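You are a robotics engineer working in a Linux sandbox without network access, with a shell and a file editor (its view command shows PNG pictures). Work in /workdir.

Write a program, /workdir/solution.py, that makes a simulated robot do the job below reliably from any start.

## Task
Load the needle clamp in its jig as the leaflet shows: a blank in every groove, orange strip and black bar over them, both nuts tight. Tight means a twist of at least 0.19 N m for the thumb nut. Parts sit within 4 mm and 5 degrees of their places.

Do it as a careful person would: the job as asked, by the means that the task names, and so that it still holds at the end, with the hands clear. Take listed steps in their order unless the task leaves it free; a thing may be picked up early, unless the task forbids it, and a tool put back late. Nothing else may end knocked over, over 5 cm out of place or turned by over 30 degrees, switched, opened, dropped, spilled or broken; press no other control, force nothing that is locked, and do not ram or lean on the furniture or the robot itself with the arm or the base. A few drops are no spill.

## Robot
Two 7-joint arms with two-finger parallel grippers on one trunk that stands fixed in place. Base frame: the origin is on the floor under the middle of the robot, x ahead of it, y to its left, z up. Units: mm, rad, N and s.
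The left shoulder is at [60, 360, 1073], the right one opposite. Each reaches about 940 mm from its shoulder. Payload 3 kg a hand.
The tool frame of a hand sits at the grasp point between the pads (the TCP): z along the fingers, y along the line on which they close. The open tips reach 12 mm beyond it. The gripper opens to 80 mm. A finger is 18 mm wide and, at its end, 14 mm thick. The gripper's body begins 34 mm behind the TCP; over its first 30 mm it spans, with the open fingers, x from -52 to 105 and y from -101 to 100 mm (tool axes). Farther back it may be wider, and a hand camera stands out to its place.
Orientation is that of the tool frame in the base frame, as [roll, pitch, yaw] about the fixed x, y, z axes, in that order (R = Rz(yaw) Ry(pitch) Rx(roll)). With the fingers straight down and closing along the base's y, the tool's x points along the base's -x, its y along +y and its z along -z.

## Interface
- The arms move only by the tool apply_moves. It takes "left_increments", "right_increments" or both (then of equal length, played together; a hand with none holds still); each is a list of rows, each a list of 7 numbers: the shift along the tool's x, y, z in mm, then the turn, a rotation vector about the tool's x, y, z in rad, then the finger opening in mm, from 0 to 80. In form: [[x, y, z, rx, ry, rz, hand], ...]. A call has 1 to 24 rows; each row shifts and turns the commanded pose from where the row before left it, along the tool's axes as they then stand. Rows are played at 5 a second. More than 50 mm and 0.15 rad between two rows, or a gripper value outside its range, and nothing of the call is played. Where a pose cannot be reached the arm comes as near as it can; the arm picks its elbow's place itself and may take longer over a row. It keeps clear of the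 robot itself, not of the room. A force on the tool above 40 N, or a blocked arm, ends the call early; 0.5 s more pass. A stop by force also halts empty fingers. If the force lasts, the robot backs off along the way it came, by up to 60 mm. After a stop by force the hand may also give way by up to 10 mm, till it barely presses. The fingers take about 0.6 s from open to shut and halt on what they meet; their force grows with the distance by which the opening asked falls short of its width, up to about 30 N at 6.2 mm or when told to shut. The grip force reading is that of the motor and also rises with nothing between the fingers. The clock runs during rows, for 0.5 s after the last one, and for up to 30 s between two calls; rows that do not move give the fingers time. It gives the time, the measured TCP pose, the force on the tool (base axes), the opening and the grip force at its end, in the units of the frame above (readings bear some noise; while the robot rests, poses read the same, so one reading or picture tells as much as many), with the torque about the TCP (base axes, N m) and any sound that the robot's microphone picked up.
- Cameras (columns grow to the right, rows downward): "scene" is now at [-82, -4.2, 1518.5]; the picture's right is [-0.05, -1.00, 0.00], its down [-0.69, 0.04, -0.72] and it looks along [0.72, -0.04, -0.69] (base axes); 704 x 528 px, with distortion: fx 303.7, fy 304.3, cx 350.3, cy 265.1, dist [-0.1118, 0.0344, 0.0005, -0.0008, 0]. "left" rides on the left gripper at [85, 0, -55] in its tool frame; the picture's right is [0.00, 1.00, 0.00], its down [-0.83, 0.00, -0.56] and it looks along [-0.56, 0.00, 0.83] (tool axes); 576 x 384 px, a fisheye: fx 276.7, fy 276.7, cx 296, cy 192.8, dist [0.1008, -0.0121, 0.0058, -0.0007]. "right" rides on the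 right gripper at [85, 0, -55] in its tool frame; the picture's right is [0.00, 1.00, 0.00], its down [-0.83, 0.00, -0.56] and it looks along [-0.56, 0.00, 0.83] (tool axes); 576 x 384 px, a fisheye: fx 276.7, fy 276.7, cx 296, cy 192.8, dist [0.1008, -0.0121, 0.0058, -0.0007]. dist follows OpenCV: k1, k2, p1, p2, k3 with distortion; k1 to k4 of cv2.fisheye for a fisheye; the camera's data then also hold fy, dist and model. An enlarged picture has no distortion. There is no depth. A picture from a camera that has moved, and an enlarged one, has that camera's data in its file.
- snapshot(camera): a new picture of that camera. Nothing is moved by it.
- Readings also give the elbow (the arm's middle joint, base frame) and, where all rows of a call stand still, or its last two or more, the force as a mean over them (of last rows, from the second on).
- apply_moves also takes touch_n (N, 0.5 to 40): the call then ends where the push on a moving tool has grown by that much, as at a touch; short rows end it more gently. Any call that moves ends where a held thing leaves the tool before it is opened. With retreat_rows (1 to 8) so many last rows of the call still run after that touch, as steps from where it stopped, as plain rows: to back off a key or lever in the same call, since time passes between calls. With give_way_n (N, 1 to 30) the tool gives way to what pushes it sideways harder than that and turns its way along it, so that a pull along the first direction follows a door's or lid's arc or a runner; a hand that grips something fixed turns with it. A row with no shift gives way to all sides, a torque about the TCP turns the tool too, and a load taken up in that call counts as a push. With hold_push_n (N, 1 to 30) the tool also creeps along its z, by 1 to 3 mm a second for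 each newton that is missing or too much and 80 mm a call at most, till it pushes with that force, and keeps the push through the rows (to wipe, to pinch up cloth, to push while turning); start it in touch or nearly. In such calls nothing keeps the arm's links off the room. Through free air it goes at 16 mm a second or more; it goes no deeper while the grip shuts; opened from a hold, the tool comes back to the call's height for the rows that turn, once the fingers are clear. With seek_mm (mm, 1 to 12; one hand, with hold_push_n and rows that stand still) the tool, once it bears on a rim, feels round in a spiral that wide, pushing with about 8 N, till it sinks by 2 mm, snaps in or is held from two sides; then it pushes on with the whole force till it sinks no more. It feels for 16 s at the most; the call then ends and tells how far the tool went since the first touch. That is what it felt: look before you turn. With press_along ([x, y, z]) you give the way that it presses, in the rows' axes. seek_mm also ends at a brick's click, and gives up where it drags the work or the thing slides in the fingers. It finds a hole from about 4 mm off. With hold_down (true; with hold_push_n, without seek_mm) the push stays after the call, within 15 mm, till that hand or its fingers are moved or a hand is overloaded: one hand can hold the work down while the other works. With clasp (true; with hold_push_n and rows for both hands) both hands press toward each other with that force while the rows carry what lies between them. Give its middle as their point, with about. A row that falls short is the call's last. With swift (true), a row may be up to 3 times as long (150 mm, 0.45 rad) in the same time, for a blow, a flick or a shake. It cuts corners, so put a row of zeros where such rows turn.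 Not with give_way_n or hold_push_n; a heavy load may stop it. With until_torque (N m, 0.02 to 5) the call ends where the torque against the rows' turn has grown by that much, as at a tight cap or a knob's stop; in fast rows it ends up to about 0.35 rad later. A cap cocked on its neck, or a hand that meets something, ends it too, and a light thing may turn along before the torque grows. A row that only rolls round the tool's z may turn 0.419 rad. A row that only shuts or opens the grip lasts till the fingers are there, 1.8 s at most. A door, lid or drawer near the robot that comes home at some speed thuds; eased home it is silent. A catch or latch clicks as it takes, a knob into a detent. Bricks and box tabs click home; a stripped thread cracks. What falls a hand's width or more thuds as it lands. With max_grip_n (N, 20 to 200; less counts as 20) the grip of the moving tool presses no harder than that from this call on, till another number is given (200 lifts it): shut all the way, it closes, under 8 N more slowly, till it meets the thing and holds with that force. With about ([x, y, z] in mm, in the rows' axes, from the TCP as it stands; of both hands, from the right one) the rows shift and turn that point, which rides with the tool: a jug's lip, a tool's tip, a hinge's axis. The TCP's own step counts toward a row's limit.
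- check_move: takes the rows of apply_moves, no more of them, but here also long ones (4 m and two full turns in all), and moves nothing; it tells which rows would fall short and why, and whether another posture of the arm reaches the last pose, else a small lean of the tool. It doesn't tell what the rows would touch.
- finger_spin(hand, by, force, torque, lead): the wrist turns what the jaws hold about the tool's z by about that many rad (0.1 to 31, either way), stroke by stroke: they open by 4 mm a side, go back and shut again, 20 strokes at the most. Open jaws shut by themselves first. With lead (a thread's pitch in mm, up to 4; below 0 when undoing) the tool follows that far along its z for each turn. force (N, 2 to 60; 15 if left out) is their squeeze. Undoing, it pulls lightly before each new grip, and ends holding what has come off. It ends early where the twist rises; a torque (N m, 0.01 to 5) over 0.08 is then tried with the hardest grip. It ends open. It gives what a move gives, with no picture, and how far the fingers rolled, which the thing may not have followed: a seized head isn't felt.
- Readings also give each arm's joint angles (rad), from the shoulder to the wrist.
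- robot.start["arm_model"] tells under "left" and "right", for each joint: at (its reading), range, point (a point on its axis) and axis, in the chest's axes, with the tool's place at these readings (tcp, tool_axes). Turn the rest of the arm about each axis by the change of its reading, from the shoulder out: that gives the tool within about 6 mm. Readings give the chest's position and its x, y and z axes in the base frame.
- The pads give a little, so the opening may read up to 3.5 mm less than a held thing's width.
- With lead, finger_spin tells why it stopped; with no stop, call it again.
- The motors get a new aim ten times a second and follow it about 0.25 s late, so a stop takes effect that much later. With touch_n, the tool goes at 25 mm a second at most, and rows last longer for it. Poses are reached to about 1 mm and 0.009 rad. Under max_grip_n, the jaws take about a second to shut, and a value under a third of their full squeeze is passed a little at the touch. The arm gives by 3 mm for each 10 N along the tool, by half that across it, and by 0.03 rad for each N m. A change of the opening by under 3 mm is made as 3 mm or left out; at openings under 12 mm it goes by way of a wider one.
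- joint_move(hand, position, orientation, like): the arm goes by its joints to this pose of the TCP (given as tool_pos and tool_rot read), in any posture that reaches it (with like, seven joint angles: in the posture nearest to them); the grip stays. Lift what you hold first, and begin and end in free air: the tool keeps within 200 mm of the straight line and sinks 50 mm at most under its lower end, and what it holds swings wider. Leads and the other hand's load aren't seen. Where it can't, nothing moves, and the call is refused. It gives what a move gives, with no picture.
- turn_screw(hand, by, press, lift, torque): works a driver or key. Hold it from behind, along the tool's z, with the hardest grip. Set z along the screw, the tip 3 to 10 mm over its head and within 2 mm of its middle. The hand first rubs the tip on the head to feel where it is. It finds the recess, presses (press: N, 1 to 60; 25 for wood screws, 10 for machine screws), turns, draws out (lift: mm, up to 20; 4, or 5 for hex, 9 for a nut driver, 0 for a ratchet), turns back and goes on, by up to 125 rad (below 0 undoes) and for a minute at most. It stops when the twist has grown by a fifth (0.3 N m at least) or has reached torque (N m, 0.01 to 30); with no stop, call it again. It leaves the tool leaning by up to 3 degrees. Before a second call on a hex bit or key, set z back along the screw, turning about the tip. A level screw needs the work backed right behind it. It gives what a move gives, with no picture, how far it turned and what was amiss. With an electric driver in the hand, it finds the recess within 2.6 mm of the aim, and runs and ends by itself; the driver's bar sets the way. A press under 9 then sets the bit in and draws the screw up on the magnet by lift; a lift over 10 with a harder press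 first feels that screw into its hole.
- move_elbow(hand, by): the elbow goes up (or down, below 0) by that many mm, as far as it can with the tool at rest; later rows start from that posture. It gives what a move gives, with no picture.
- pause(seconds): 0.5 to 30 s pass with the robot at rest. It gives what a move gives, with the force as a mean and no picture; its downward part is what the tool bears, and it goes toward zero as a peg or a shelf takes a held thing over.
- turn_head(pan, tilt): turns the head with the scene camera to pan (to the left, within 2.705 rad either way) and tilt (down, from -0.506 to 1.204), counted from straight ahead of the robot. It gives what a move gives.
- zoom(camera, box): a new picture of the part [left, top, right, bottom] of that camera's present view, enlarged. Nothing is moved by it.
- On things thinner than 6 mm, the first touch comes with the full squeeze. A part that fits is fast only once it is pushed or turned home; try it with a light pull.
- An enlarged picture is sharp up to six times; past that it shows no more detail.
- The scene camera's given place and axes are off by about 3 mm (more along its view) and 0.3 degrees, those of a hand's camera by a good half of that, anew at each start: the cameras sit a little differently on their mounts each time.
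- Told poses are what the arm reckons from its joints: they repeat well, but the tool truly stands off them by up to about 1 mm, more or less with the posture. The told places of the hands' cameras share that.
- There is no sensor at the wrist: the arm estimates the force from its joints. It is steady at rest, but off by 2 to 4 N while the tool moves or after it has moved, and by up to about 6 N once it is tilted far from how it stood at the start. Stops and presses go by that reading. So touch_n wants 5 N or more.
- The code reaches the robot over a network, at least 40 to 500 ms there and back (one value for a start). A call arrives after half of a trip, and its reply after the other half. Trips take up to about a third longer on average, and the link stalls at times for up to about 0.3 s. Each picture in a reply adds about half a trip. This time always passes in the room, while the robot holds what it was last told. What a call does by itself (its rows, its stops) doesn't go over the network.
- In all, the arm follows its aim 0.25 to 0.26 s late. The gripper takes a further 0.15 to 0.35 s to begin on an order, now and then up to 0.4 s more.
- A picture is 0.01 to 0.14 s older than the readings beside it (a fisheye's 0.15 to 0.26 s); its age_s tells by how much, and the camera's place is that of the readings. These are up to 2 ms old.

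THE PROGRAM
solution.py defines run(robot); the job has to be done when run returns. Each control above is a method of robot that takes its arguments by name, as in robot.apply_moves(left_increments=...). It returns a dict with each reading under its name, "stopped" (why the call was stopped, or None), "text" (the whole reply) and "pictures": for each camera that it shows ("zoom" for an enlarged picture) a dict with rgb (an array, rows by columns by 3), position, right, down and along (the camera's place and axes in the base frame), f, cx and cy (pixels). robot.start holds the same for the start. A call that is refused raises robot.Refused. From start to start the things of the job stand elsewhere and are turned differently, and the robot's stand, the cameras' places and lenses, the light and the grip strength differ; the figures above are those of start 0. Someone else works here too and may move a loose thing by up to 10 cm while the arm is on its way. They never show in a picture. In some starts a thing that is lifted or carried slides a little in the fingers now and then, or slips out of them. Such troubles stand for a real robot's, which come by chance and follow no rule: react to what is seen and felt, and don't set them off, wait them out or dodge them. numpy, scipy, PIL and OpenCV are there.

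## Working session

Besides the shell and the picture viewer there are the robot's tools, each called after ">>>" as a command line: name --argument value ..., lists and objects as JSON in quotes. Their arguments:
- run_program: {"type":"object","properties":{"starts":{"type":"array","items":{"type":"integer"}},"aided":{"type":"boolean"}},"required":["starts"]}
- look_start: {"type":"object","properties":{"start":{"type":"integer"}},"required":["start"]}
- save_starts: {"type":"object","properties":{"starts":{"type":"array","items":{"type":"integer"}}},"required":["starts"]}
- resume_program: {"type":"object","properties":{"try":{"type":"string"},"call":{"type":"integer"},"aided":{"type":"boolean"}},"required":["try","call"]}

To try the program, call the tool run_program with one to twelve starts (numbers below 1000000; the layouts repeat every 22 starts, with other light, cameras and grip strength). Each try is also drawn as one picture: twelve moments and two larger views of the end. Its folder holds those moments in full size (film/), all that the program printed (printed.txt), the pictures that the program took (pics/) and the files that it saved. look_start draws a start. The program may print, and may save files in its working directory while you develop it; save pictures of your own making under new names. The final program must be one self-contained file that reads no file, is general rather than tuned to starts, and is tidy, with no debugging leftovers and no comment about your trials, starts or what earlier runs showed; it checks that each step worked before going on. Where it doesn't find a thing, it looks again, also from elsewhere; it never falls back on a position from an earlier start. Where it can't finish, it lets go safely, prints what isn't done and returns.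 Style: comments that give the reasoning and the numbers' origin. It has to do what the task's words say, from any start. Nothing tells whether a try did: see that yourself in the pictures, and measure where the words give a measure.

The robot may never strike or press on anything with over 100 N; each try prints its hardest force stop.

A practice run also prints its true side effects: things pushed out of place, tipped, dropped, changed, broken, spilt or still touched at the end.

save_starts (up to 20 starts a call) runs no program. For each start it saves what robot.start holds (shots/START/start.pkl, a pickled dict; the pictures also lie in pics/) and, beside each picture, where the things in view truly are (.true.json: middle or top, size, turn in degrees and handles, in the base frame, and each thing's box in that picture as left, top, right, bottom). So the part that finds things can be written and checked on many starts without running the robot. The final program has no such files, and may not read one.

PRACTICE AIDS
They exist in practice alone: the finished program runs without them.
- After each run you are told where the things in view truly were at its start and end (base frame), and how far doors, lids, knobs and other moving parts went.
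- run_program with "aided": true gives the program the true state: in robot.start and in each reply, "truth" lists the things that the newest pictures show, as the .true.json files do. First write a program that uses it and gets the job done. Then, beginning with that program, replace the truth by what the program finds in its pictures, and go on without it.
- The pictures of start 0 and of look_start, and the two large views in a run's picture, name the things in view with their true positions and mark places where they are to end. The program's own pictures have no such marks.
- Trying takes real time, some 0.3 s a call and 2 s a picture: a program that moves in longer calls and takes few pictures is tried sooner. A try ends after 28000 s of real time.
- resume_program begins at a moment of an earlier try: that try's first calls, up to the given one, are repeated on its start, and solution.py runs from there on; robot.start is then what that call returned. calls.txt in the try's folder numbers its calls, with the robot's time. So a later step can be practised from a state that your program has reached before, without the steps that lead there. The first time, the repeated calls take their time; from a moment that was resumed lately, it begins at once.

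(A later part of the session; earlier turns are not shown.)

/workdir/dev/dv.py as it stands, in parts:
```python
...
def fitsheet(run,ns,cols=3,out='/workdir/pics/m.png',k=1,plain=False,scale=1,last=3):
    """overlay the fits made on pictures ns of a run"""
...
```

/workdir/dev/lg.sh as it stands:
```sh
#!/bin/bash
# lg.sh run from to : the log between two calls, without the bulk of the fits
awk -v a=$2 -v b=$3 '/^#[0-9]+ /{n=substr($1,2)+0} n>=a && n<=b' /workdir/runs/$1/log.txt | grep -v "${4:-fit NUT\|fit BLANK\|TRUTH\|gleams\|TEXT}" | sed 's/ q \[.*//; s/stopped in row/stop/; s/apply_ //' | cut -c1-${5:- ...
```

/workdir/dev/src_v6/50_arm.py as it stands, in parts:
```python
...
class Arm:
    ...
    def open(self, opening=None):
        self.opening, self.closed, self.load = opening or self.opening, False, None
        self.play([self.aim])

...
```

>>> run_program --starts '[154,155,156,157,158,159,160,161,162,163,164,165]'

```text
start 154: the program ran to its end; ended at 1076 s after 407 calls; force stops 0; side effects: none; picture: runs/035_start154/film.png
truly, at the start (base frame, mm): grooved clamp jaw middle [639.0, -316.0, 761.0], turned -78.0 degrees; needle blank middle [709.0, 307.0, 762.0], turned -90.0 degrees; needle blank middle [710.0, 289.0, 762.0], turned -90.0 degrees; needle blank middle [711.0, 271.0, 762.0], turned -90.0 degrees; needle blank middle [708.0, 253.0, 762.0], turned -90.0 degrees; needle blank middle [709.0, 235.0, 762.0], turned -90.0 degrees; needle blank middle [710.0, 217.0, 762.0], turned -90.0 degrees; needle blank middle [708.0, 199.0, 762.0], turned -90.0 degrees; needle blank middle [709.0, 181.0, 762.0], turned -90.0 degrees; needle blank middle [710.0, 163.0, 762.0], turned -90.0 degrees; needle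 blank middle [708.0, 145.0, 762.0], turned -90.0 degrees; pressure strip middle [748.0, -381.0, 763.0], turned -95.0 degrees; clamp bar middle [807.0, -386.0, 765.0], turned -95.0 degrees; thumb nut middle [877.0, -288.0, 746.0], turned -110.0 degrees; thumb nut middle [899.0, -339.0, 746.0], turned -83.0 degrees; strip rest middle [778.0, -384.0, 750.0], turned -95.0 degrees
truly, at the end (base frame, mm): grooved clamp jaw middle [816.0, -50.0, 771.0], turned -90.0 degrees; needle blank middle [775.0, -131.0, 764.0], turned 90.0 degrees; needle blank middle [776.0, -113.0, 764.0], turned -90.0 degrees; needle blank middle [777.0, -95.0, 764.0], turned -90.0 degrees; needle blank middle [776.0, -77.0, 764.0], turned -90.0 degrees; needle blank middle [777.0, -59.0, 764.0], turned 89.0 degrees; needle blank middle [777.0, -41.0, 764.0], turned 90.0 degrees; needle blank middle [776.0, -23.0, 764.0], turned -90.0 degrees; needle blank middle [777.0, -5.0, 764.0], turned -90.0 degrees; needle blank middle [776.0, 13.0, 764.0], turned 90.0 degrees; needle blank middle [775.0, 31.0, 764.0], turned -90.0 degrees; pressure strip middle [808.0, -51.0, 768.0], turned -90.0 degrees; clamp bar middle [807.0, -51.0, 776.0], turned -90.0 degrees; thumb nut middle [807.0, -160.0, 787.0], turned -142.0 degrees; thumb nut middle [807.0, 60.0, 787.0], turned -114.0 degrees; blank pallet middle [709.0, 226.0, 752.0], turned -90.0 degrees
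#407 The clamp is loaded. The nuts took 0.42 and 0.44 N m.

start 155: the program ran to its end; ended at 1123 s after 419 calls; force stops 0; side effects: none; picture: runs/035_start155/film.png
truly, at the start (base frame, mm): grooved clamp jaw middle [623.0, -386.0, 761.0], turned -93.0 degrees; needle blank middle [672.0, 339.0, 762.0], turned -64.0 degrees; needle blank middle [681.0, 323.0, 762.0], turned -64.0 degrees; needle blank middle [690.0, 307.0, 762.0], turned -64.0 degrees; needle blank middle [696.0, 290.0, 762.0], turned -64.0 degrees; needle blank middle [705.0, 275.0, 762.0], turned -64.0 degrees; needle blank middle [714.0, 259.0, 762.0], turned -64.0 degrees; needle blank middle [720.0, 242.0, 762.0], turned -64.0 degrees; needle blank middle [729.0, 226.0, 762.0], turned -64.0 degrees; needle blank middle [738.0, 211.0, 762.0], turned -64.0 degrees; needle blank middle [744.0, 194.0, 762.0], turned -64.0 degrees; pressure strip middle [718.0, -319.0, 763.0], turned -85.0 degrees; clamp bar middle [778.0, -314.0, 765.0], turned -85.0 degrees; thumb nut middle [851.0, -274.0, 746.0], turned -97.0 degrees; thumb nut middle [907.0, -269.0, 746.0], turned -80.0 degrees; blank pallet middle [709.0, 267.0, 752.0], turned -64.0 degrees
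truly, at the end (base frame, mm): grooved clamp jaw middle [816.0, -50.0, 771.0], turned -90.0 degrees; needle blank middle [777.0, -131.0, 764.0], turned -90.0 degrees; needle blank middle [776.0, -113.0, 764.0], turned -90.0 degrees; needle blank middle [775.0, -95.0, 764.0], turned -90.0 degrees; needle blank middle [775.0, -77.0, 764.0], turned -90.0 degrees; needle blank middle [776.0, -59.0, 764.0], turned -90.0 degrees; needle blank middle [776.0, -40.0, 764.0], turned 90.0 degrees; needle blank middle [787.0, -23.0, 763.0], turned -88.0 degrees; needle blank middle [776.0, -5.0, 764.0], turned -90.0 degrees; needle blank middle [776.0, 13.0, 764.0], turned -90.0 degrees; needle blank middle [777.0, 31.0, 764.0], turned -90.0 degrees; pressure strip middle [718.0, -319.0, 763.0], turned -85.0 degrees; clamp bar middle [778.0, -314.0, 765.0], turned -85.0 degrees; thumb nut middle [639.0, -49.0, 746.0], turned -98.0 degrees; thumb nut middle [638.0, -114.0, 746.0], turned -80.0 degrees; blank pallet middle [709.0, 266.0, 752.0], turned -64.0 degrees
#156 Mishap: the fingers met something on their way to the blank.
#225 Mishap: a groove is without its blank.
#284 Mishap: the next blank is not where it should be.
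#310 Mishap: the fingers didn't get the blank.
#334 Mishap: the fingers didn't get the blank.
#361 Mishap: the fingers didn't get the blank.
#390 Mishap: the fingers didn't get the blank.
#416 Mishap: the fingers didn't get the blank.
#416 Stopped: the fingers didn't get the blank.
#419 Not done: blank in groove 6 is not in place; strip is not in place; bar is not in place; nut 0 is not in place; nut 1 is not in place; nut 0 is not tight; nut 1 is not tight.

start 156: the program ran to its end; ended at 1217 s after 429 calls; force stops 0; side effects: none; picture: runs/035_start156/film.png
truly, at the start (base frame, mm): grooved clamp jaw middle [613.0, -396.0, 761.0], turned -79.0 degrees; needle blank middle [799.0, 318.0, 762.0], turned -88.0 degrees; needle blank middle [800.0, 300.0, 762.0], turned -88.0 degrees; needle blank middle [802.0, 282.0, 762.0], turned -88.0 degrees; needle blank middle [801.0, 264.0, 762.0], turned -88.0 degrees; needle blank middle [802.0, 246.0, 762.0], turned -88.0 degrees; needle blank middle [804.0, 228.0, 762.0], turned -88.0 degrees; needle blank middle [803.0, 210.0, 762.0], turned -88.0 degrees; needle blank middle [805.0, 192.0, 762.0], turned -88.0 degrees; needle blank middle [806.0, 174.0, 762.0], turned -88.0 degrees; needle blank middle [805.0, 156.0, 762.0], turned -88.0 degrees; pressure strip middle [734.0, -316.0, 763.0], turned -94.0 degrees; clamp bar middle [794.0, -320.0, 765.0], turned -94.0 degrees; thumb nut middle [904.0, -159.0, 746.0], turned -104.0 degrees; thumb nut middle [902.0, -345.0, 746.0], turned -92.0 degrees; blank pallet middle [803.0, 237.0, 752.0], turned -88.0 degrees
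truly, at the end (base frame, mm): grooved clamp jaw middle [816.0, -50.0, 771.0], turned -90.0 degrees; needle blank middle [777.0, -131.0, 764.0], turned -90.0 degrees; needle blank middle [776.0, -113.0, 764.0], turned -90.0 degrees; needle blank middle [778.0, -95.0, 764.0], turned -90.0 degrees; needle blank middle [777.0, -77.0, 764.0], turned -90.0 degrees; needle blank middle [776.0, -59.0, 764.0], turned -90.0 degrees; needle blank middle [775.0, -41.0, 764.0], turned -90.0 degrees; needle blank middle [776.0, -23.0, 764.0], turned -90.0 degrees; needle blank middle [777.0, -5.0, 764.0], turned -90.0 degrees; needle blank middle [777.0, 13.0, 764.0], turned -90.0 degrees; needle blank middle [777.0, 31.0, 764.0], turned -90.0 degrees; pressure strip middle [808.0, -50.0, 768.0], turned -90.0 degrees; clamp bar middle [807.0, -49.0, 776.0], turned -90.0 degrees; thumb nut middle [807.0, -160.0, 787.0], turned -127.0 degrees; thumb nut middle [807.0, 60.0, 787.0], turned -115.0 degrees; strip rest middle [764.0, -318.0, 750.0], turned -94.0 degrees
#429 The clamp is loaded. The nuts took 0.28 and 0.25 N m.

start 157: the program ran to its end; ended at 1275 s after 512 calls; force stops 0; side effects: none; picture: runs/035_start157/film.png
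truly, at the start (base frame, mm): grooved clamp jaw middle [599.0, -357.0, 761.0], turned -82.0 degrees; needle blank middle [632.0, 301.0, 762.0], turned -58.0 degrees; needle blank middle [643.0, 286.0, 762.0], turned -58.0 degrees; needle blank middle [653.0, 271.0, 762.0], turned -58.0 degrees; needle blank middle [661.0, 255.0, 762.0], turned -58.0 degrees; needle blank middle [672.0, 240.0, 762.0], turned -58.0 degrees; needle blank middle [682.0, 226.0, 762.0], turned -58.0 degrees; needle blank middle [690.0, 209.0, 762.0], turned -58.0 degrees; needle blank middle [700.0, 195.0, 762.0], turned -58.0 degrees; needle blank middle [711.0, 180.0, 762.0], turned -58.0 degrees; needle blank middle [719.0, 164.0, 762.0], turned -58.0 degrees; pressure strip middle [723.0, -358.0, 763.0], turned -92.0 degrees; clamp bar middle [783.0, -360.0, 765.0], turned -92.0 degrees; thumb nut middle [845.0, -298.0, 746.0], turned -90.0 degrees; thumb nut middle [892.0, -275.0, 746.0], turned -82.0 degrees; blank pallet middle [676.0, 233.0, 752.0], turned -58.0 degrees
truly, at the end (base frame, mm): grooved clamp jaw middle [816.0, -50.0, 771.0], turned -90.0 degrees; needle blank middle [777.0, -131.0, 764.0], turned -90.0 degrees; needle blank middle [777.0, -113.0, 764.0], turned -90.0 degrees; needle blank middle [776.0, -95.0, 764.0], turned -90.0 degrees; needle blank middle [776.0, -77.0, 764.0], turned -90.0 degrees; needle blank middle [777.0, -59.0, 764.0], turned -90.0 degrees; needle blank middle [776.0, -41.0, 764.0], turned 90.0 degrees; needle blank middle [777.0, -23.0, 764.0], turned -90.0 degrees; needle blank middle [778.0, -5.0, 764.0], turned -90.0 degrees; needle blank middle [777.0, 13.0, 764.0], turned -90.0 degrees; needle blank middle [777.0, 31.0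, 764.0], turned -90.0 degrees; pressure strip middle [807.0, -50.0, 768.0], turned -91.0 degrees; clamp bar middle [807.0, -49.0, 776.0], turned -90.0 degrees; thumb nut middle [807.0, -160.0, 787.0], turned -114.0 degrees; thumb nut middle [807.0, 60.0, 787.0], turned -105.0 degrees; blank pallet middle [675.0, 235.0, 752.0], turned -58.0 degrees
#512 The clamp is loaded. The nuts took 0.22 and 0.34 N m.

start 158: the program ran to its end; ended at 1218 s after 406 calls; force stops 0; side effects: none; picture: runs/035_start158/film.png
truly, at the start (base frame, mm): grooved clamp jaw middle [632.0, -376.0, 761.0], turned -102.0 degrees; needle blank middle [753.0, 361.0, 762.0], turned -98.0 degrees; needle blank middle [751.0, 343.0, 762.0], turned -98.0 degrees; needle blank middle [750.0, 325.0, 762.0], turned -98.0 degrees; needle blank middle [745.0, 307.0, 762.0], turned -98.0 degrees; needle blank middle [743.0, 289.0, 762.0], turned -98.0 degrees; needle blank middle [742.0, 271.0, 762.0], turned -98.0 degrees; needle blank middle [737.0, 254.0, 762.0], turned -98.0 degrees; needle blank middle [736.0, 236.0, 762.0], turned -98.0 degrees; needle blank middle [734.0, 218.0, 762.0], turned -98.0 degrees; needle blank middle [730.0, 200.0, 762.0], turned -98.0 degrees; pressure strip middle [737.0, -356.0, 763.0], turned -86.0 degrees; clamp bar middle [797.0, -352.0, 765.0], turned -86.0 degrees; thumb nut middle [929.0, -276.0, 746.0], turned -104.0 degrees; thumb nut middle [879.0, -311.0, 746.0], turned -79.0 degrees; blank pallet middle [742.0, 280.0, 752.0], turned -98.0 degrees
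truly, at the end (base frame, mm): grooved clamp jaw middle [816.0, -50.0, 771.0], turned -90.0 degrees; needle blank middle [777.0, -130.0, 764.0], turned -90.0 degrees; needle blank middle [777.0, -112.0, 764.0], turned -90.0 degrees; needle blank middle [777.0, -95.0, 764.0], turned -90.0 degrees; needle blank middle [777.0, -76.0, 764.0], turned -90.0 degrees; needle blank middle [777.0, -58.0, 764.0], turned -90.0 degrees; needle blank middle [777.0, -40.0, 764.0], turned -90.0 degrees; needle blank middle [778.0, -23.0, 764.0], turned -90.0 degrees; needle blank middle [777.0, -4.0, 764.0], turned -90.0 degrees; needle blank middle [777.0, 13.0, 764.0], turned -90.0 degrees; needle blank middle [776.0, 31.0, 764.0], turned -90.0 degrees; pressure strip middle [808.0, -50.0, 768.0], turned -90.0 degrees; clamp bar middle [807.0, -49.0, 776.0], turned -90.0 degrees; thumb nut middle [807.0, 60.0, 787.0], turned -132.0 degrees; thumb nut middle [807.0, -160.0, 787.0], turned -105.0 degrees; blank pallet middle [742.0, 280.0, 752.0], turned -98.0 degrees
#406 The clamp is loaded. The nuts took 0.30 and 0.33 N m.

start 159: the program ran to its end; ended at 1085 s after 408 calls; force stops 0; side effects: none; picture: runs/035_start159/film.png
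truly, at the start (base frame, mm): grooved clamp jaw middle [643.0, -288.0, 761.0], turned -91.0 degrees; needle blank middle [639.0, 316.0, 762.0], turned -58.0 degrees; needle blank middle [649.0, 301.0, 762.0], turned -58.0 degrees; needle blank middle [660.0, 287.0, 762.0], turned -58.0 degrees; needle blank middle [668.0, 270.0, 762.0], turned -58.0 degrees; needle blank middle [678.0, 255.0, 762.0], turned -58.0 degrees; needle blank middle [689.0, 241.0, 762.0], turned -58.0 degrees; needle blank middle [696.0, 224.0, 762.0], turned -58.0 degrees; needle blank middle [707.0, 210.0, 762.0], turned -58.0 degrees; needle blank middle [717.0, 195.0, 762.0], turned -58.0 degrees; needle blank middle [725.0, 179.0, 762.0], turned -58.0 degrees; pressure strip middle [735.0, -354.0, 763.0], turned -77.0 degrees; clamp bar middle [794.0, -341.0, 765.0], turned -77.0 degrees; thumb nut middle [904.0, -280.0, 746.0], turned -64.0 degrees; thumb nut middle [925.0, -372.0, 746.0], turned -78.0 degrees; blank pallet middle [683.0, 248.0, 752.0], turned -58.0 degrees
truly, at the end (base frame, mm): grooved clamp jaw middle [816.0, -50.0, 771.0], turned -90.0 degrees; needle blank middle [777.0, -131.0, 764.0], turned -90.0 degrees; needle blank middle [776.0, -113.0, 764.0], turned -90.0 degrees; needle blank middle [777.0, -95.0, 764.0], turned -90.0 degrees; needle blank middle [777.0, -77.0, 764.0], turned -90.0 degrees; needle blank middle [777.0, -59.0, 764.0], turned -90.0 degrees; needle blank middle [776.0, -41.0, 764.0], turned -90.0 degrees; needle blank middle [777.0, -23.0, 764.0], turned -90.0 degrees; needle blank middle [777.0, -5.0, 764.0], turned -90.0 degrees; needle blank middle [777.0, 13.0, 764.0], turned -90.0 degrees; needle blank middle [776.0, 31.0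, 764.0], turned -90.0 degrees; pressure strip middle [807.0, -50.0, 768.0], turned -90.0 degrees; clamp bar middle [806.0, -50.0, 776.0], turned -90.0 degrees; thumb nut middle [807.0, -160.0, 787.0], turned -88.0 degrees; thumb nut middle [807.0, 60.0, 787.0], turned -101.0 degrees; blank pallet middle [683.0, 248.0, 752.0], turned -58.0 degrees
#408 The clamp is loaded. The nuts took 0.27 and 0.36 N m.

start 160: the program ran to its end; ended at 1087 s after 418 calls; force stops 0; side effects: none; picture: runs/035_start160/film.png
truly, at the start (base frame, mm): grooved clamp jaw middle [654.0, -393.0, 761.0], turned -86.0 degrees; needle blank middle [800.0, 351.0, 762.0], turned -107.0 degrees; needle blank middle [796.0, 334.0, 762.0], turned -107.0 degrees; needle blank middle [792.0, 316.0, 762.0], turned -107.0 degrees; needle blank middle [785.0, 299.0, 762.0], turned -107.0 degrees; needle blank middle [781.0, 282.0, 762.0], turned -107.0 degrees; needle blank middle [776.0, 264.0, 762.0], turned -107.0 degrees; needle blank middle [769.0, 248.0, 762.0], turned -107.0 degrees; needle blank middle [765.0, 230.0, 762.0], turned -107.0 degrees; needle blank middle [761.0, 213.0, 762.0], turned -107.0 degrees; needle blank middle [754.0, 196.0, 762.0], turned -107.0 degrees; pressure strip middle [756.0, -337.0, 763.0], turned -91.0 degrees; clamp bar middle [815.0, -338.0, 765.0], turned -91.0 degrees; thumb nut middle [936.0, -271.0, 746.0], turned -96.0 degrees; thumb nut middle [910.0, -333.0, 746.0], turned -93.0 degrees; strip rest middle [785.0, -337.0, 750.0], turned -91.0 degrees
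truly, at the end (base frame, mm): grooved clamp jaw middle [816.0, -50.0, 771.0], turned -90.0 degrees; needle blank middle [777.0, -131.0, 764.0], turned -90.0 degrees; needle blank middle [777.0, -112.0, 764.0], turned -90.0 degrees; needle blank middle [776.0, -94.0, 764.0], turned -90.0 degrees; needle blank middle [777.0, -77.0, 764.0], turned -90.0 degrees; needle blank middle [775.0, -59.0, 764.0], turned -90.0 degrees; needle blank middle [777.0, -41.0, 764.0], turned -90.0 degrees; needle blank middle [777.0, -23.0, 764.0], turned -90.0 degrees; needle blank middle [777.0, -5.0, 764.0], turned -90.0 degrees; needle blank middle [778.0, 13.0, 764.0], turned -90.0 degrees; needle blank middle [777.0, 31.0, 764.0], turned -90.0 degrees; pressure strip middle [807.0, -50.0, 768.0], turned -90.0 degrees; clamp bar middle [807.0, -49.0, 776.0], turned -90.0 degrees; thumb nut middle [807.0, -160.0, 787.0], turned -122.0 degrees; thumb nut middle [807.0, 60.0, 787.0], turned -126.0 degrees; blank pallet middle [779.0, 275.0, 752.0], turned -107.0 degrees
#418 The clamp is loaded. The nuts took 0.37 and 0.34 N m.

start 161: the program ran to its end; ended at 1261 s after 439 calls; force stops 0; side effects: none; picture: runs/035_start161/film.png
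truly, at the start (base frame, mm): grooved clamp jaw middle [649.0, -374.0, 761.0], turned -89.0 degrees; needle blank middle [667.0, 305.0, 762.0], turned -67.0 degrees; needle blank middle [675.0, 289.0, 762.0], turned -67.0 degrees; needle blank middle [683.0, 273.0, 762.0], turned -67.0 degrees; needle blank middle [688.0, 255.0, 762.0], turned -67.0 degrees; needle blank middle [696.0, 239.0, 762.0], turned -67.0 degrees; needle blank middle [704.0, 223.0, 762.0], turned -67.0 degrees; needle blank middle [709.0, 206.0, 762.0], turned -67.0 degrees; needle blank middle [717.0, 189.0, 762.0], turned -67.0 degrees; needle blank middle [725.0, 173.0, 762.0], turned -67.0 degrees; needle blank middle [730.0, 156.0, 762.0], turned -67.0 degrees; pressure strip middle [749.0, -347.0, 763.0], turned -96.0 degrees; clamp bar middle [809.0, -353.0, 765.0], turned -96.0 degrees; thumb nut middle [922.0, -210.0, 746.0], turned -94.0 degrees; thumb nut middle [916.0, -329.0, 746.0], turned -91.0 degrees; blank pallet middle [700.0, 231.0, 752.0], turned -67.0 degrees
truly, at the end (base frame, mm): grooved clamp jaw middle [816.0, -50.0, 771.0], turned -90.0 degrees; needle blank middle [776.0, -131.0, 764.0], turned -90.0 degrees; needle blank middle [776.0, -113.0, 764.0], turned -90.0 degrees; needle blank middle [777.0, -95.0, 764.0], turned -90.0 degrees; needle blank middle [777.0, -77.0, 764.0], turned -90.0 degrees; needle blank middle [777.0, -59.0, 764.0], turned -90.0 degrees; needle blank middle [775.0, -41.0, 764.0], turned -90.0 degrees; needle blank middle [777.0, -23.0, 764.0], turned 90.0 degrees; needle blank middle [776.0, -5.0, 764.0], turned -90.0 degrees; needle blank middle [777.0, 13.0, 764.0], turned -90.0 degrees; needle blank middle [775.0, 31.0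, 764.0], turned -90.0 degrees; pressure strip middle [806.0, -51.0, 768.0], turned -90.0 degrees; clamp bar middle [806.0, -50.0, 776.0], turned -90.0 degrees; thumb nut middle [807.0, -160.0, 787.0], turned -125.0 degrees; thumb nut middle [807.0, 60.0, 787.0], turned -130.0 degrees; blank pallet middle [700.0, 230.0, 752.0], turned -67.0 degrees
#60 right stopped in row 4 (right hand): the held thing left the tool; the commanded pose is now the measured one
#60 Mishap: the right hand didn't get where it was sent (stopped in row 4 (right hand): the held thing left the tool; the commanded pose is now the measured one).
#61 Mishap: the jaw slipped out of the right hand.
#439 The clamp is loaded. The nuts took 0.29 and 0.34 N m.

start 162: the program ran to its end; ended at 1116 s after 412 calls; force stops 0; side effects: none; picture: runs/035_start162/film.png
truly, at the start (base frame, mm): grooved clamp jaw middle [635.0, -288.0, 761.0], turned -76.0 degrees; needle blank middle [678.0, 317.0, 762.0], turned -94.0 degrees; needle blank middle [677.0, 299.0, 762.0], turned -94.0 degrees; needle blank middle [677.0, 281.0, 762.0], turned -94.0 degrees; needle blank middle [674.0, 263.0, 762.0], turned -94.0 degrees; needle blank middle [674.0, 245.0, 762.0], turned -94.0 degrees; needle blank middle [674.0, 227.0, 762.0], turned -94.0 degrees; needle blank middle [671.0, 209.0, 762.0], turned -94.0 degrees; needle blank middle [670.0, 191.0, 762.0], turned -94.0 degrees; needle blank middle [670.0, 173.0, 762.0], turned -94.0 degrees; needle blank middle [667.0, 155.0, 762.0], turned -94.0 degrees; pressure strip middle [739.0, -352.0, 763.0], turned -89.0 degrees; clamp bar middle [799.0, -351.0, 765.0], turned -89.0 degrees; thumb nut middle [865.0, -262.0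, 746.0], turned -75.0 degrees; thumb nut middle [880.0, -356.0, 746.0], turned -97.0 degrees; blank pallet middle [673.0, 236.0, 752.0], turned -94.0 degrees
truly, at the end (base frame, mm): grooved clamp jaw middle [816.0, -50.0, 771.0], turned -90.0 degrees; needle blank middle [777.0, -131.0, 764.0], turned -90.0 degrees; needle blank middle [777.0, -113.0, 764.0], turned -90.0 degrees; needle blank middle [777.0, -95.0, 764.0], turned -90.0 degrees; needle blank middle [777.0, -77.0, 764.0], turned -90.0 degrees; needle blank middle [776.0, -59.0, 764.0], turned -90.0 degrees; needle blank middle [777.0, -41.0, 764.0], turned -90.0 degrees; needle blank middle [777.0, -23.0, 764.0], turned -90.0 degrees; needle blank middle [778.0, -5.0, 764.0], turned -90.0 degrees; needle blank middle [778.0, 13.0, 764.0], turned -90.0 degrees; needle blank middle [777.0, 31.0, 764.0], turned -90.0 degrees; pressure strip middle [807.0, -51.0, 768.0], turned -91.0 degrees; clamp bar middle [807.0, -50.0, 776.0], turned -90.0 degrees; thumb nut middle [807.0, 60.0, 787.0], turned -100.0 degrees; thumb nut middle [807.0, -160.0, 787.0], turned -122.0 degrees; blank pallet middle [673.0, 236.0, 752.0], turned -94.0 degrees
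#412 The clamp is loaded. The nuts took 0.37 and 0.30 N m.

start 163: the program ran to its end; ended at 1106 s after 435 calls; force stops 0; side effects: none; picture: runs/035_start163/film.png
truly, at the start (base frame, mm): grooved clamp jaw middle [648.0, -401.0, 761.0], turned -91.0 degrees; needle blank middle [702.0, 313.0, 762.0], turned -98.0 degrees; needle blank middle [701.0, 295.0, 762.0], turned -98.0 degrees; needle blank middle [699.0, 277.0, 762.0], turned -98.0 degrees; needle blank middle [695.0, 259.0, 762.0], turned -98.0 degrees; needle blank middle [694.0, 241.0, 762.0], turned -98.0 degrees; needle blank middle [692.0, 223.0, 762.0], turned -98.0 degrees; needle blank middle [688.0, 206.0, 762.0], turned -98.0 degrees; needle blank middle [687.0, 188.0, 762.0], turned -98.0 degrees; needle blank middle [685.0, 170.0, 762.0], turned -98.0 degrees; needle blank middle [681.0, 152.0, 762.0], turned -98.0 degrees; pressure strip middle [744.0, -357.0, 763.0], turned -91.0 degrees; clamp bar middle [804.0, -358.0, 765.0], turned -91.0 degrees; thumb nut middle [884.0, -275.0, 746.0], turned -62.0 degrees; thumb nut middle [943.0, -336.0, 746.0], turned -98.0 degrees; blank pallet middle [693.0, 232.0, 752.0], turned -98.0 degrees
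truly, at the end (base frame, mm): grooved clamp jaw middle [816.0, -50.0, 771.0], turned -90.0 degrees; needle blank middle [778.0, -131.0, 764.0], turned -90.0 degrees; needle blank middle [778.0, -113.0, 764.0], turned -90.0 degrees; needle blank middle [778.0, -95.0, 764.0], turned -90.0 degrees; needle blank middle [778.0, -77.0, 764.0], turned -90.0 degrees; needle blank middle [778.0, -59.0, 764.0], turned -90.0 degrees; needle blank middle [778.0, -41.0, 764.0], turned -90.0 degrees; needle blank middle [777.0, -23.0, 764.0], turned -90.0 degrees; needle blank middle [778.0, -5.0, 764.0], turned 90.0 degrees; needle blank middle [777.0, 13.0, 764.0], turned -90.0 degrees; needle blank middle [778.0, 31.0, 764.0], turned -90.0 degrees; pressure strip middle [808.0, -50.0, 768.0], turned -90.0 degrees; clamp bar middle [808.0, -49.0, 776.0], turned -90.0 degrees; thumb nut middle [807.0, -160.0, 787.0], turned -90.0 degrees; thumb nut middle [808.0, 60.0, 787.0], turned -128.0 degrees; blank pallet middle [692.0, 232.0, 752.0], turned -98.0 degrees
#92 Mishap: the blank met something on its way into the groove.
#435 The clamp is loaded. The nuts took 0.43 and 0.33 N m.

start 164: the program ran to its end; ended at 1224 s after 412 calls; force stops 0; side effects: none; picture: runs/035_start164/film.png
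truly, at the start (base frame, mm): grooved clamp jaw middle [635.0, -396.0, 761.0], turned -106.0 degrees; needle blank middle [811.0, 368.0, 762.0], turned -112.0 degrees; needle blank middle [805.0, 351.0, 762.0], turned -112.0 degrees; needle blank middle [799.0, 334.0, 762.0], turned -112.0 degrees; needle blank middle [790.0, 318.0, 762.0], turned -112.0 degrees; needle blank middle [784.0, 301.0, 762.0], turned -112.0 degrees; needle blank middle [778.0, 284.0, 762.0], turned -112.0 degrees; needle blank middle [770.0, 268.0, 762.0], turned -112.0 degrees; needle blank middle [764.0, 251.0, 762.0], turned -112.0 degrees; needle blank middle [758.0, 234.0, 762.0], turned -112.0 degrees; needle blank middle [749.0, 218.0, 762.0], turned -112.0 degrees; pressure strip middle [742.0, -381.0, 763.0], turned -90.0 degrees; clamp bar middle [802.0, -381.0, 765.0], turned -90.0 degrees; thumb nut middle [870.0, -276.0, 746.0], turned -95.0 degrees; thumb nut middle [881.0, -348.0, 746.0], turned -75.0 degrees; blank pallet middle [781.0, 293.0, 752.0], turned -112.0 degrees
truly, at the end (base frame, mm): grooved clamp jaw middle [816.0, -50.0, 771.0], turned -90.0 degrees; needle blank middle [776.0, -131.0, 764.0], turned -90.0 degrees; needle blank middle [777.0, -113.0, 764.0], turned -90.0 degrees; needle blank middle [776.0, -95.0, 764.0], turned -90.0 degrees; needle blank middle [775.0, -77.0, 764.0], turned -90.0 degrees; needle blank middle [776.0, -59.0, 764.0], turned -90.0 degrees; needle blank middle [777.0, -41.0, 764.0], turned -90.0 degrees; needle blank middle [777.0, -23.0, 764.0], turned -90.0 degrees; needle blank middle [775.0, -5.0, 764.0], turned -90.0 degrees; needle blank middle [776.0, 14.0, 764.0], turned -90.0 degrees; needle blank middle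 [775.0, 32.0, 764.0], turned -90.0 degrees; pressure strip middle [807.0, -50.0, 768.0], turned -90.0 degrees; clamp bar middle [807.0, -49.0, 776.0], turned -90.0 degrees; thumb nut middle [807.0, 60.0, 787.0], turned -132.0 degrees; thumb nut middle [807.0, -160.0, 787.0], turned -104.0 degrees; strip rest middle [772.0, -381.0, 750.0], turned -90.0 degrees
#412 The clamp is loaded. The nuts took 0.41 and 0.38 N m.

start 165: the program ran to its end; ended at 1100 s after 419 calls; force stops 0; side effects: none; picture: runs/035_start165/film.png
truly, at the start (base frame, mm): grooved clamp jaw middle [616.0, -376.0, 761.0], turned -85.0 degrees; needle blank middle [767.0, 324.0, 762.0], turned -98.0 degrees; needle blank middle [765.0, 306.0, 762.0], turned -98.0 degrees; needle blank middle [764.0, 288.0, 762.0], turned -98.0 degrees; needle blank middle [760.0, 270.0, 762.0], turned -98.0 degrees; needle blank middle [758.0, 252.0, 762.0], turned -98.0 degrees; needle blank middle [757.0, 234.0, 762.0], turned -98.0 degrees; needle blank middle [752.0, 217.0, 762.0], turned -98.0 degrees; needle blank middle [751.0, 199.0, 762.0], turned -98.0 degrees; needle blank middle [750.0, 181.0, 762.0], turned -98.0 degrees; needle blank middle [745.0, 163.0, 762.0], turned -98.0 degrees; pressure strip middle [733.0, -400.0, 763.0], turned -75.0 degrees; clamp bar middle [791.0, -384.0, 765.0], turned -75.0 degrees; thumb nut middle [902.0, -191.0, 746.0], turned -116.0 degrees; thumb nut middle [876.0, -321.0, 746.0], turned -79.0 degrees; blank pallet middle [757.0, 243.0, 752.0], turned -98.0 degrees
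truly, at the end (base frame, mm): grooved clamp jaw middle [816.0, -50.0, 771.0], turned -90.0 degrees; needle blank middle [775.0, -131.0, 764.0], turned -90.0 degrees; needle blank middle [776.0, -113.0, 764.0], turned -90.0 degrees; needle blank middle [777.0, -95.0, 764.0], turned -90.0 degrees; needle blank middle [775.0, -77.0, 764.0], turned -90.0 degrees; needle blank middle [775.0, -58.0, 764.0], turned -90.0 degrees; needle blank middle [775.0, -40.0, 764.0], turned 90.0 degrees; needle blank middle [775.0, -22.0, 764.0], turned -90.0 degrees; needle blank middle [776.0, -5.0, 764.0], turned -90.0 degrees; needle blank middle [775.0, 14.0, 764.0], turned 90.0 degrees; needle blank middle [776.0, 31.0, 764.0], turned -90.0 degrees; pressure strip middle [807.0, -50.0, 768.0], turned -91.0 degrees; clamp bar middle [807.0, -49.0, 776.0], turned -90.0 degrees; thumb nut middle [807.0, -160.0, 787.0], turned -144.0 degrees; thumb nut middle [807.0, 60.0, 787.0], turned -108.0 degrees; blank pallet middle [757.0, 242.0, 752.0], turned -98.0 degrees
#419 The clamp is loaded. The nuts took 0.31 and 0.42 N m.
```

```bash
cd /workdir; dev/lg.sh 035_start155 150 178 "TRUTH\|TEXT\|fit shape" 140 | awk '/fit BLANK/{c++; if(c>2) next} !/fit BLANK/{c=0} {print}' | head -64
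```

```text
#150 t318 l rows1  -> [776.1 -36.6 772.8] w7.5 g0 F[ 0.5 -2.3  2.9] 
#151 t319 l rows2  -> [776.5 -37.  812.6] w7.5 g0 F[-1.6 -0.8 -1. ] 
   gleams_in 5 2.50
== checkpoint load_blank call 152 real 480 s
#153 t323 l rows12  -> [722.1 247.9 804.2] w9.1 g0 F[ 0.4 -1.1  2.6] 
   fit PALLET [154] [708.9  265.33 740.5 ] [ 0.23 -0.03 26.28] q0.70 moved [-0.64 -0.11 -0.04] 448:0.71
   fit BLANK [154] [721.42 241.13 762.02] [ 0.   -0.01 26.1 ] q0.93 moved [ 0.02 -0.25 -0.08] 151:0.92
#155 t325 l rows2  -> [722.2 246.2 794.3] w9.1 g0 F[ 0.3 -1.   0.9] 
#156 t328 l rows17 {'touch_n': 7.0} -> [722.1 246.6 777.3] w9.1 g0 F[-0.2 -1.6  1.3] stop 13 (left hand): the force on the tool changed by a
!! Mishap: the fingers met something on their way to the blank.
== checkpoint load_blank call 156 real 489 s
#157 t334 l rows24  -> [691.6 143.6 841.5] w79.6 g0 F[ 0.8 -0.9  2.6] 
#158 t338 l rows17  -> [691.2  39.  855.5] w79.6 g0 F[-0.3  0.3  2. ] 
   gleams_in 0 1.59
   gleams_in 1 2.05
   gleams_in 2 2.22
   gleams_in 3 2.31
   gleams_in 4 2.29
   gleams_in 5 1.87
   gleams_in 6 -0.06
   gleams_in 7 -0.07
   gleams_in 8 -0.08
   gleams_in 9 -0.07
#160 t341 l rows5  -> [ 691.6 -140.1  855.1] w79.6 g0 F[-0.3 -0.4  1.6] 
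   gleams_in 0 1.54
   gleams_in 1 1.54
   gleams_in 2 1.22
   gleams_in 3 1.47
   gleams_in 4 1.42
   gleams_in 5 1.49
   gleams_in 6 -0.07
   gleams_in 7 -0.08
   gleams_in 8 -0.07
   gleams_in 9 -0.06
#162 t344 l rows10  -> [632.9 240.5 854.8] w79.6 g0 F[-1.  -0.6  1.4] 
   fit BLANK [164] [683.93 222.03 761.18] [-0.01  0.05 26.2 ] q0.35 moved [-0.02 -0.53  0.  ] 174:0.34
   fit BLANK [164] [683.93 222.03 761.22] [ 0.   -0.   26.22] q0.34 moved [ 0.   -0.75  0.04] 174:0.34
   find_in ('blank', 163, True, '[721.22 240.4  761.22] [ 0.    0.   26.24]')
   fit PALLET [167] [710.45 266.44 739.58] [ 0.12 -0.47 26.2 ] q0.89 moved [-0.61  0.31 -0.  ] 688:0.89
   fit PALLET [167] [710.44 266.46 739.58] [ 0.16 -0.45 26.21] q0.89 moved [-0.    0.02  0.  ] 688:0.89
   find_in ('pallet', 163, True, '[710.45 266.44 739.58] [ 0.   0.  26.2]')
#168 t370 l rows24  -> [632.7 242.6 830.3] w10.1 g0 F[ 0.3 -1.   0.9] 
#169 t374 l rows13  -> [720.9 245.1 805.9] w10.1 g0 F[-0.9 -1.8  1.5] 
   fit BLANK [170] [711.07 236.51 761.17] [ 0.  -0.  26.1] q0.74 moved [ 0.67 -0.01 -0.05] 167:0.74
#171 t375 l rows2  -> [726.5 248.8 793.9] w10.1 g0 F[-0.4 -0.9  0.5] 
#172 t379 l rows18 {'touch_n': 7.0} -> [726.5 248.3 769.9] w10.1 g0 F[-0.1 -0.5  4. ] 
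#173 t380 l rows1  -> [726.5 248.3 769.9] w1.8 g41 F[-0.2 -0.5  4. ] 
#174 t382 l rows5  -> [726.7 248.5 781.9] w1.8 g40 F[ 0.5 -0.7  0.5] 
#175 t386 l rows12  -> [795.9 -22.9 804.4] w1.8 g40 F[ 0.7 -0.1  1.7] 
   fit BLANK [176] [777.38 -22.76 794.71] [26.88 -0.24 -0.07] q0.55 moved [-0.21 -0.01 -0.  ] 107:0.57
#177 t387 l rows2  -> [795.6 -22.7 791.8] w1.8 g40 F[-1.  -0.9  1.5] 
#178 t390 l rows10 {'touch_n': 7.0} -> [796.  -23.2 780.7] w1.8 g40 F[-0.6 -0.8  4.8] 
```

```bash
cd /workdir; dev/lg.sh 035_start155 219 312 "TRUTH\|TEXT\|fit shape\|fit BLANK\|rows[0-9]*  ->" 140 | grep -v "gleams_in [0-57-9]" | head -40; sed -n 1,18p src/30_parts.py; sed -n 36,65p src/30_parts.py
```

```text
   gleams_in 6 1.48
   gleams_in 6 0.14
!! Mishap: a groove is without its blank.
== checkpoint cover_blanks call 225 real 657 s
== checkpoint load_blank call 225 real 657 s
   find_in ('blank', 228, False, '')
#230 t488 joint_ r rows0 {'position': [499.2, -130.0, 1039.3], 'orientation': [-3.14, 0.271, -3.14], 'like': [0.0, -0.23, 0.0, 2.475, 0.0, 0
   find_in ('blank', 231, False, '')
   find_in ('blank', 233, False, '')
   find_in ('blank', 235, False, '')
   find_in ('blank', 241, False, '')
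#244 t543 joint_ r rows0 {'position': [500.1, -329.8, 1039.0], 'orientation': [-3.138, 0.265, -3.14], 'like': [0.0, -0.417, 0.0, 2.656, 0.0,
   find_in ('blank', 247, True, '[ 768.28 -135.11  768.64] [-0.06  2.58  3.26]')
   find_in ('blank', 250, True, '[787.69 -20.54 762.74] [ -0.04 -12.15  -0.29]')
   find_in ('blank', 260, False, '')
   find_in ('blank', 262, True, '[791.55 -22.57 762.83] [ 0.11 -9.39  0.1 ]')
   find_in ('blank', 272, True, '[780.3  -21.37 770.65] [0.   0.   0.37]')
!! Mishap: the next blank is not where it should be.
== checkpoint load_blank call 284 real 969 s
   gleams_in 6 1.48
   gleams_in 6 0.11
   find_in ('blank', 294, True, '[767.54 -21.63 767.44] [-0.02  4.41  0.72]')
#309 t786 l rows17 {'touch_n': 7.0} -> [764.8 -22.6 779.1] w9.9 g0 F[-0.4  0.8  2.5] 
!! Mishap: the fingers didn't get the blank.
== checkpoint load_blank call 312 real 1068 s
# ---------------------------------------------------------------------------
# The parts, as measured in close-up pictures. Each has its origin in the middle
# of its underside, x across the clamp (away from the comb), y along it, z up.
# ---------------------------------------------------------------------------

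SIDES = (-1, 1)
PITCH = 18.0
GROOVES = PITCH * (np.arange(10) - 4.5)
STUDS = np.array([[-9.0, -110.0], [-9.0, 110.0]])
STUD_TOP = 42.0
PLATE = 10.0  # thickness of the jig's plate
TABLE_DEPTH = (-275.0, 125.0)  # the jig is bolted down: the table's edge and the leaflet are this far from its pocket
BLANK_RADIUS = 1.6
BLANK_SEAT = np.array([-40.7, 0.0, 12.0 + BLANK_RADIUS])  # midway between the two end stops
STRIP_SEAT = 15.2  # height of the blanks' tops in the jaw
STRIP_THICK, BAR_THICK = 6.0, 10.0
STUD_OUT = STUD_TOP - STRIP_SEAT - STRIP_THICK - BAR_THICK  # how far a stud stands out of the bar
NUT_RADIUS, NUT_BOSS, NUT_HEIGHT = 12.9, 9.9, 13.0
def jig_shape():
    """The origin is the middle of the pocket's floor."""
    lines, solids = teeth((-101.9, -88.7), 1.35, 7.2)
    lines += [frame((-108.8, -104.75), (-90, 90), 20), frame((-119.3, 44.3), (-149.7, 149.7), 0),
              [(-108.8, -90, 0), (-108.8, 90, 0)]]
    solids += [box((-108.8, -104.75), (-90, 90), (0, 20)), box((-104.8, -88.7), (-90, 90), (0, 12)),
               box((-119.5, 44.5), (-150, 150), (-PLATE, 0))]
    for s in SIDES:
        for xs, ys in (((-36.2, -28.6), (97.6, 122)), ((28.6, 36.2), (97.6, 122)), ((-26.3, 26.3), (127.5, 137.2))):
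            lines.append(frame(xs, s * np.array(ys), 8))
            solids.append(box(xs, s * np.array(ys), (0, 8)))
        solids += [drum(x, s * 135, 5, (0, 6)) for x in (-102, -57)]  # the heads of its bolts
    return Shape(lines, solids, ends=89.9)


def jaw_shape():
    lines, solids = teeth((8.6, 21.4), 1.15, 7.4)
    lines += [frame((-26, 26), (-125, 125), 0), frame((23.4, 26), (-90, 90), 20)]
    solids += [box((-26, 26), (-125, 125), (0, 12)), box((23.4, 26), (-90, 90), (12, 20))]
    for y, s in itertools.product(GROOVES, SIDES):
        lines += [[(-26, y + s * half, z), (6, y + s * half, z)] for half, z in ((1.15, 12), (3.4, 15))]
    for y in np.append(GROOVES - PITCH / 2, 90):
        solids.append(box((-26, 6), np.clip([y - 5.6, y + 5.6], -90, 90), (12, 15)))
    rods = []
    for s, (x, y) in zip(SIDES, STUDS):
        lines += [[(-26, s * 90, 12), (-26, s * 125, 12), (26, s * 125, 12), (26, s * 90, 12)],
                  frame((-24, 6), (s * 94.2, s * 125), 15), [(23.4, s * 90, 12), (23.4, s * 90, 20)],
                  [(26, s * 90, 12), (26, s * 90, 20)]]
        solids += [box((-24, 6), (s * 94.2, s * 125), (12, 15)), drum(x, y, 2.9, (15, STUD_TOP - 1))]
        rods.append(((x, y, 16), (x, y, STUD_TOP - 1), 2.9))
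```

```bash
cd /workdir; python - <<'E'
exec(open('dev/dv.py').read())
fitsheet('035_start155',[170,176,154,181],cols=2,last=1)
E
dev/lg.sh 035_start155 178 182 "TRUTH\|TEXT\|fit shape" 140;  dev/lg.sh 035_start163 87 94 "TRUTH\|TEXT\|fit shape" 140
```

```text
#178 t390 l rows10 {'touch_n': 7.0} -> [796.  -23.2 780.7] w1.8 g40 F[-0.6 -0.8  4.8] 
#179 t392 l rows1  -> [796.4 -23.4 779.6] w7.3 g0 F[-0.2 -1.   3.4] 
#180 t393 l rows2  -> [796.4 -23.4 820.2] w7.3 g0 F[0.5 0.2 0.5] 
   gleams_in 6 3.07
== checkpoint load_blank call 181 real 570 s
#182 t397 l rows12  -> [724.  227.6 803.6] w10.4 g0 F[-0.9 -0.3  0. ] 
   fit PALLET [183] [710.41 265.77 740.07] [-0.4  -0.14 26.06] q0.89 moved [ 0.67  0.41 -0.43] 379:0.88
   fit BLANK [183] [730.33 225.52 761.61] [ 0.   -0.01 25.84] q0.73 moved [ 0.21  0.09 -0.06] 120:0.74
#87 t194 l rows1  -> [699.1 318.  772.6] w1.5 g43 F[1.4 2.1 1.2] 
#88 t195 l rows5  -> [699.1 317.1 785.5] w1.5 g43 F[ 2.1  1.9 -1.2] 
#89 t199 l rows16  -> [ 774.2 -127.4  800. ] w1.5 g43 F[ 0.9  2.5 -0.5] 
   fit BLANK [90] [ 774.56 -130.55  790.9 ] [ 5.85 -0.59  0.03] q0.85 moved [-0.15 -0.19 -0.11] 80:0.84
#91 t200 l rows2  -> [ 776.2 -126.8  785.3] w1.5 g43 F[1.5 1.8 0.5] 
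#92 t203 l rows10 {'touch_n': 7.0} -> [ 776.  -126.5  777.2] w1.5 g43 F[1.  3.5 1.9] stop 9 (left hand): the force on the tool changed by as
!! Mishap: the blank met something on its way into the groove.
#93 t204 l rows2  -> [ 776.1 -126.3  807.6] w1.5 g43 F[ 0.9  2.1 -0.8] 
#94 t208 l rows16  -> [701.4 318.  805.9] w1.5 g43 F[0.3 2.8 0.6] 
```

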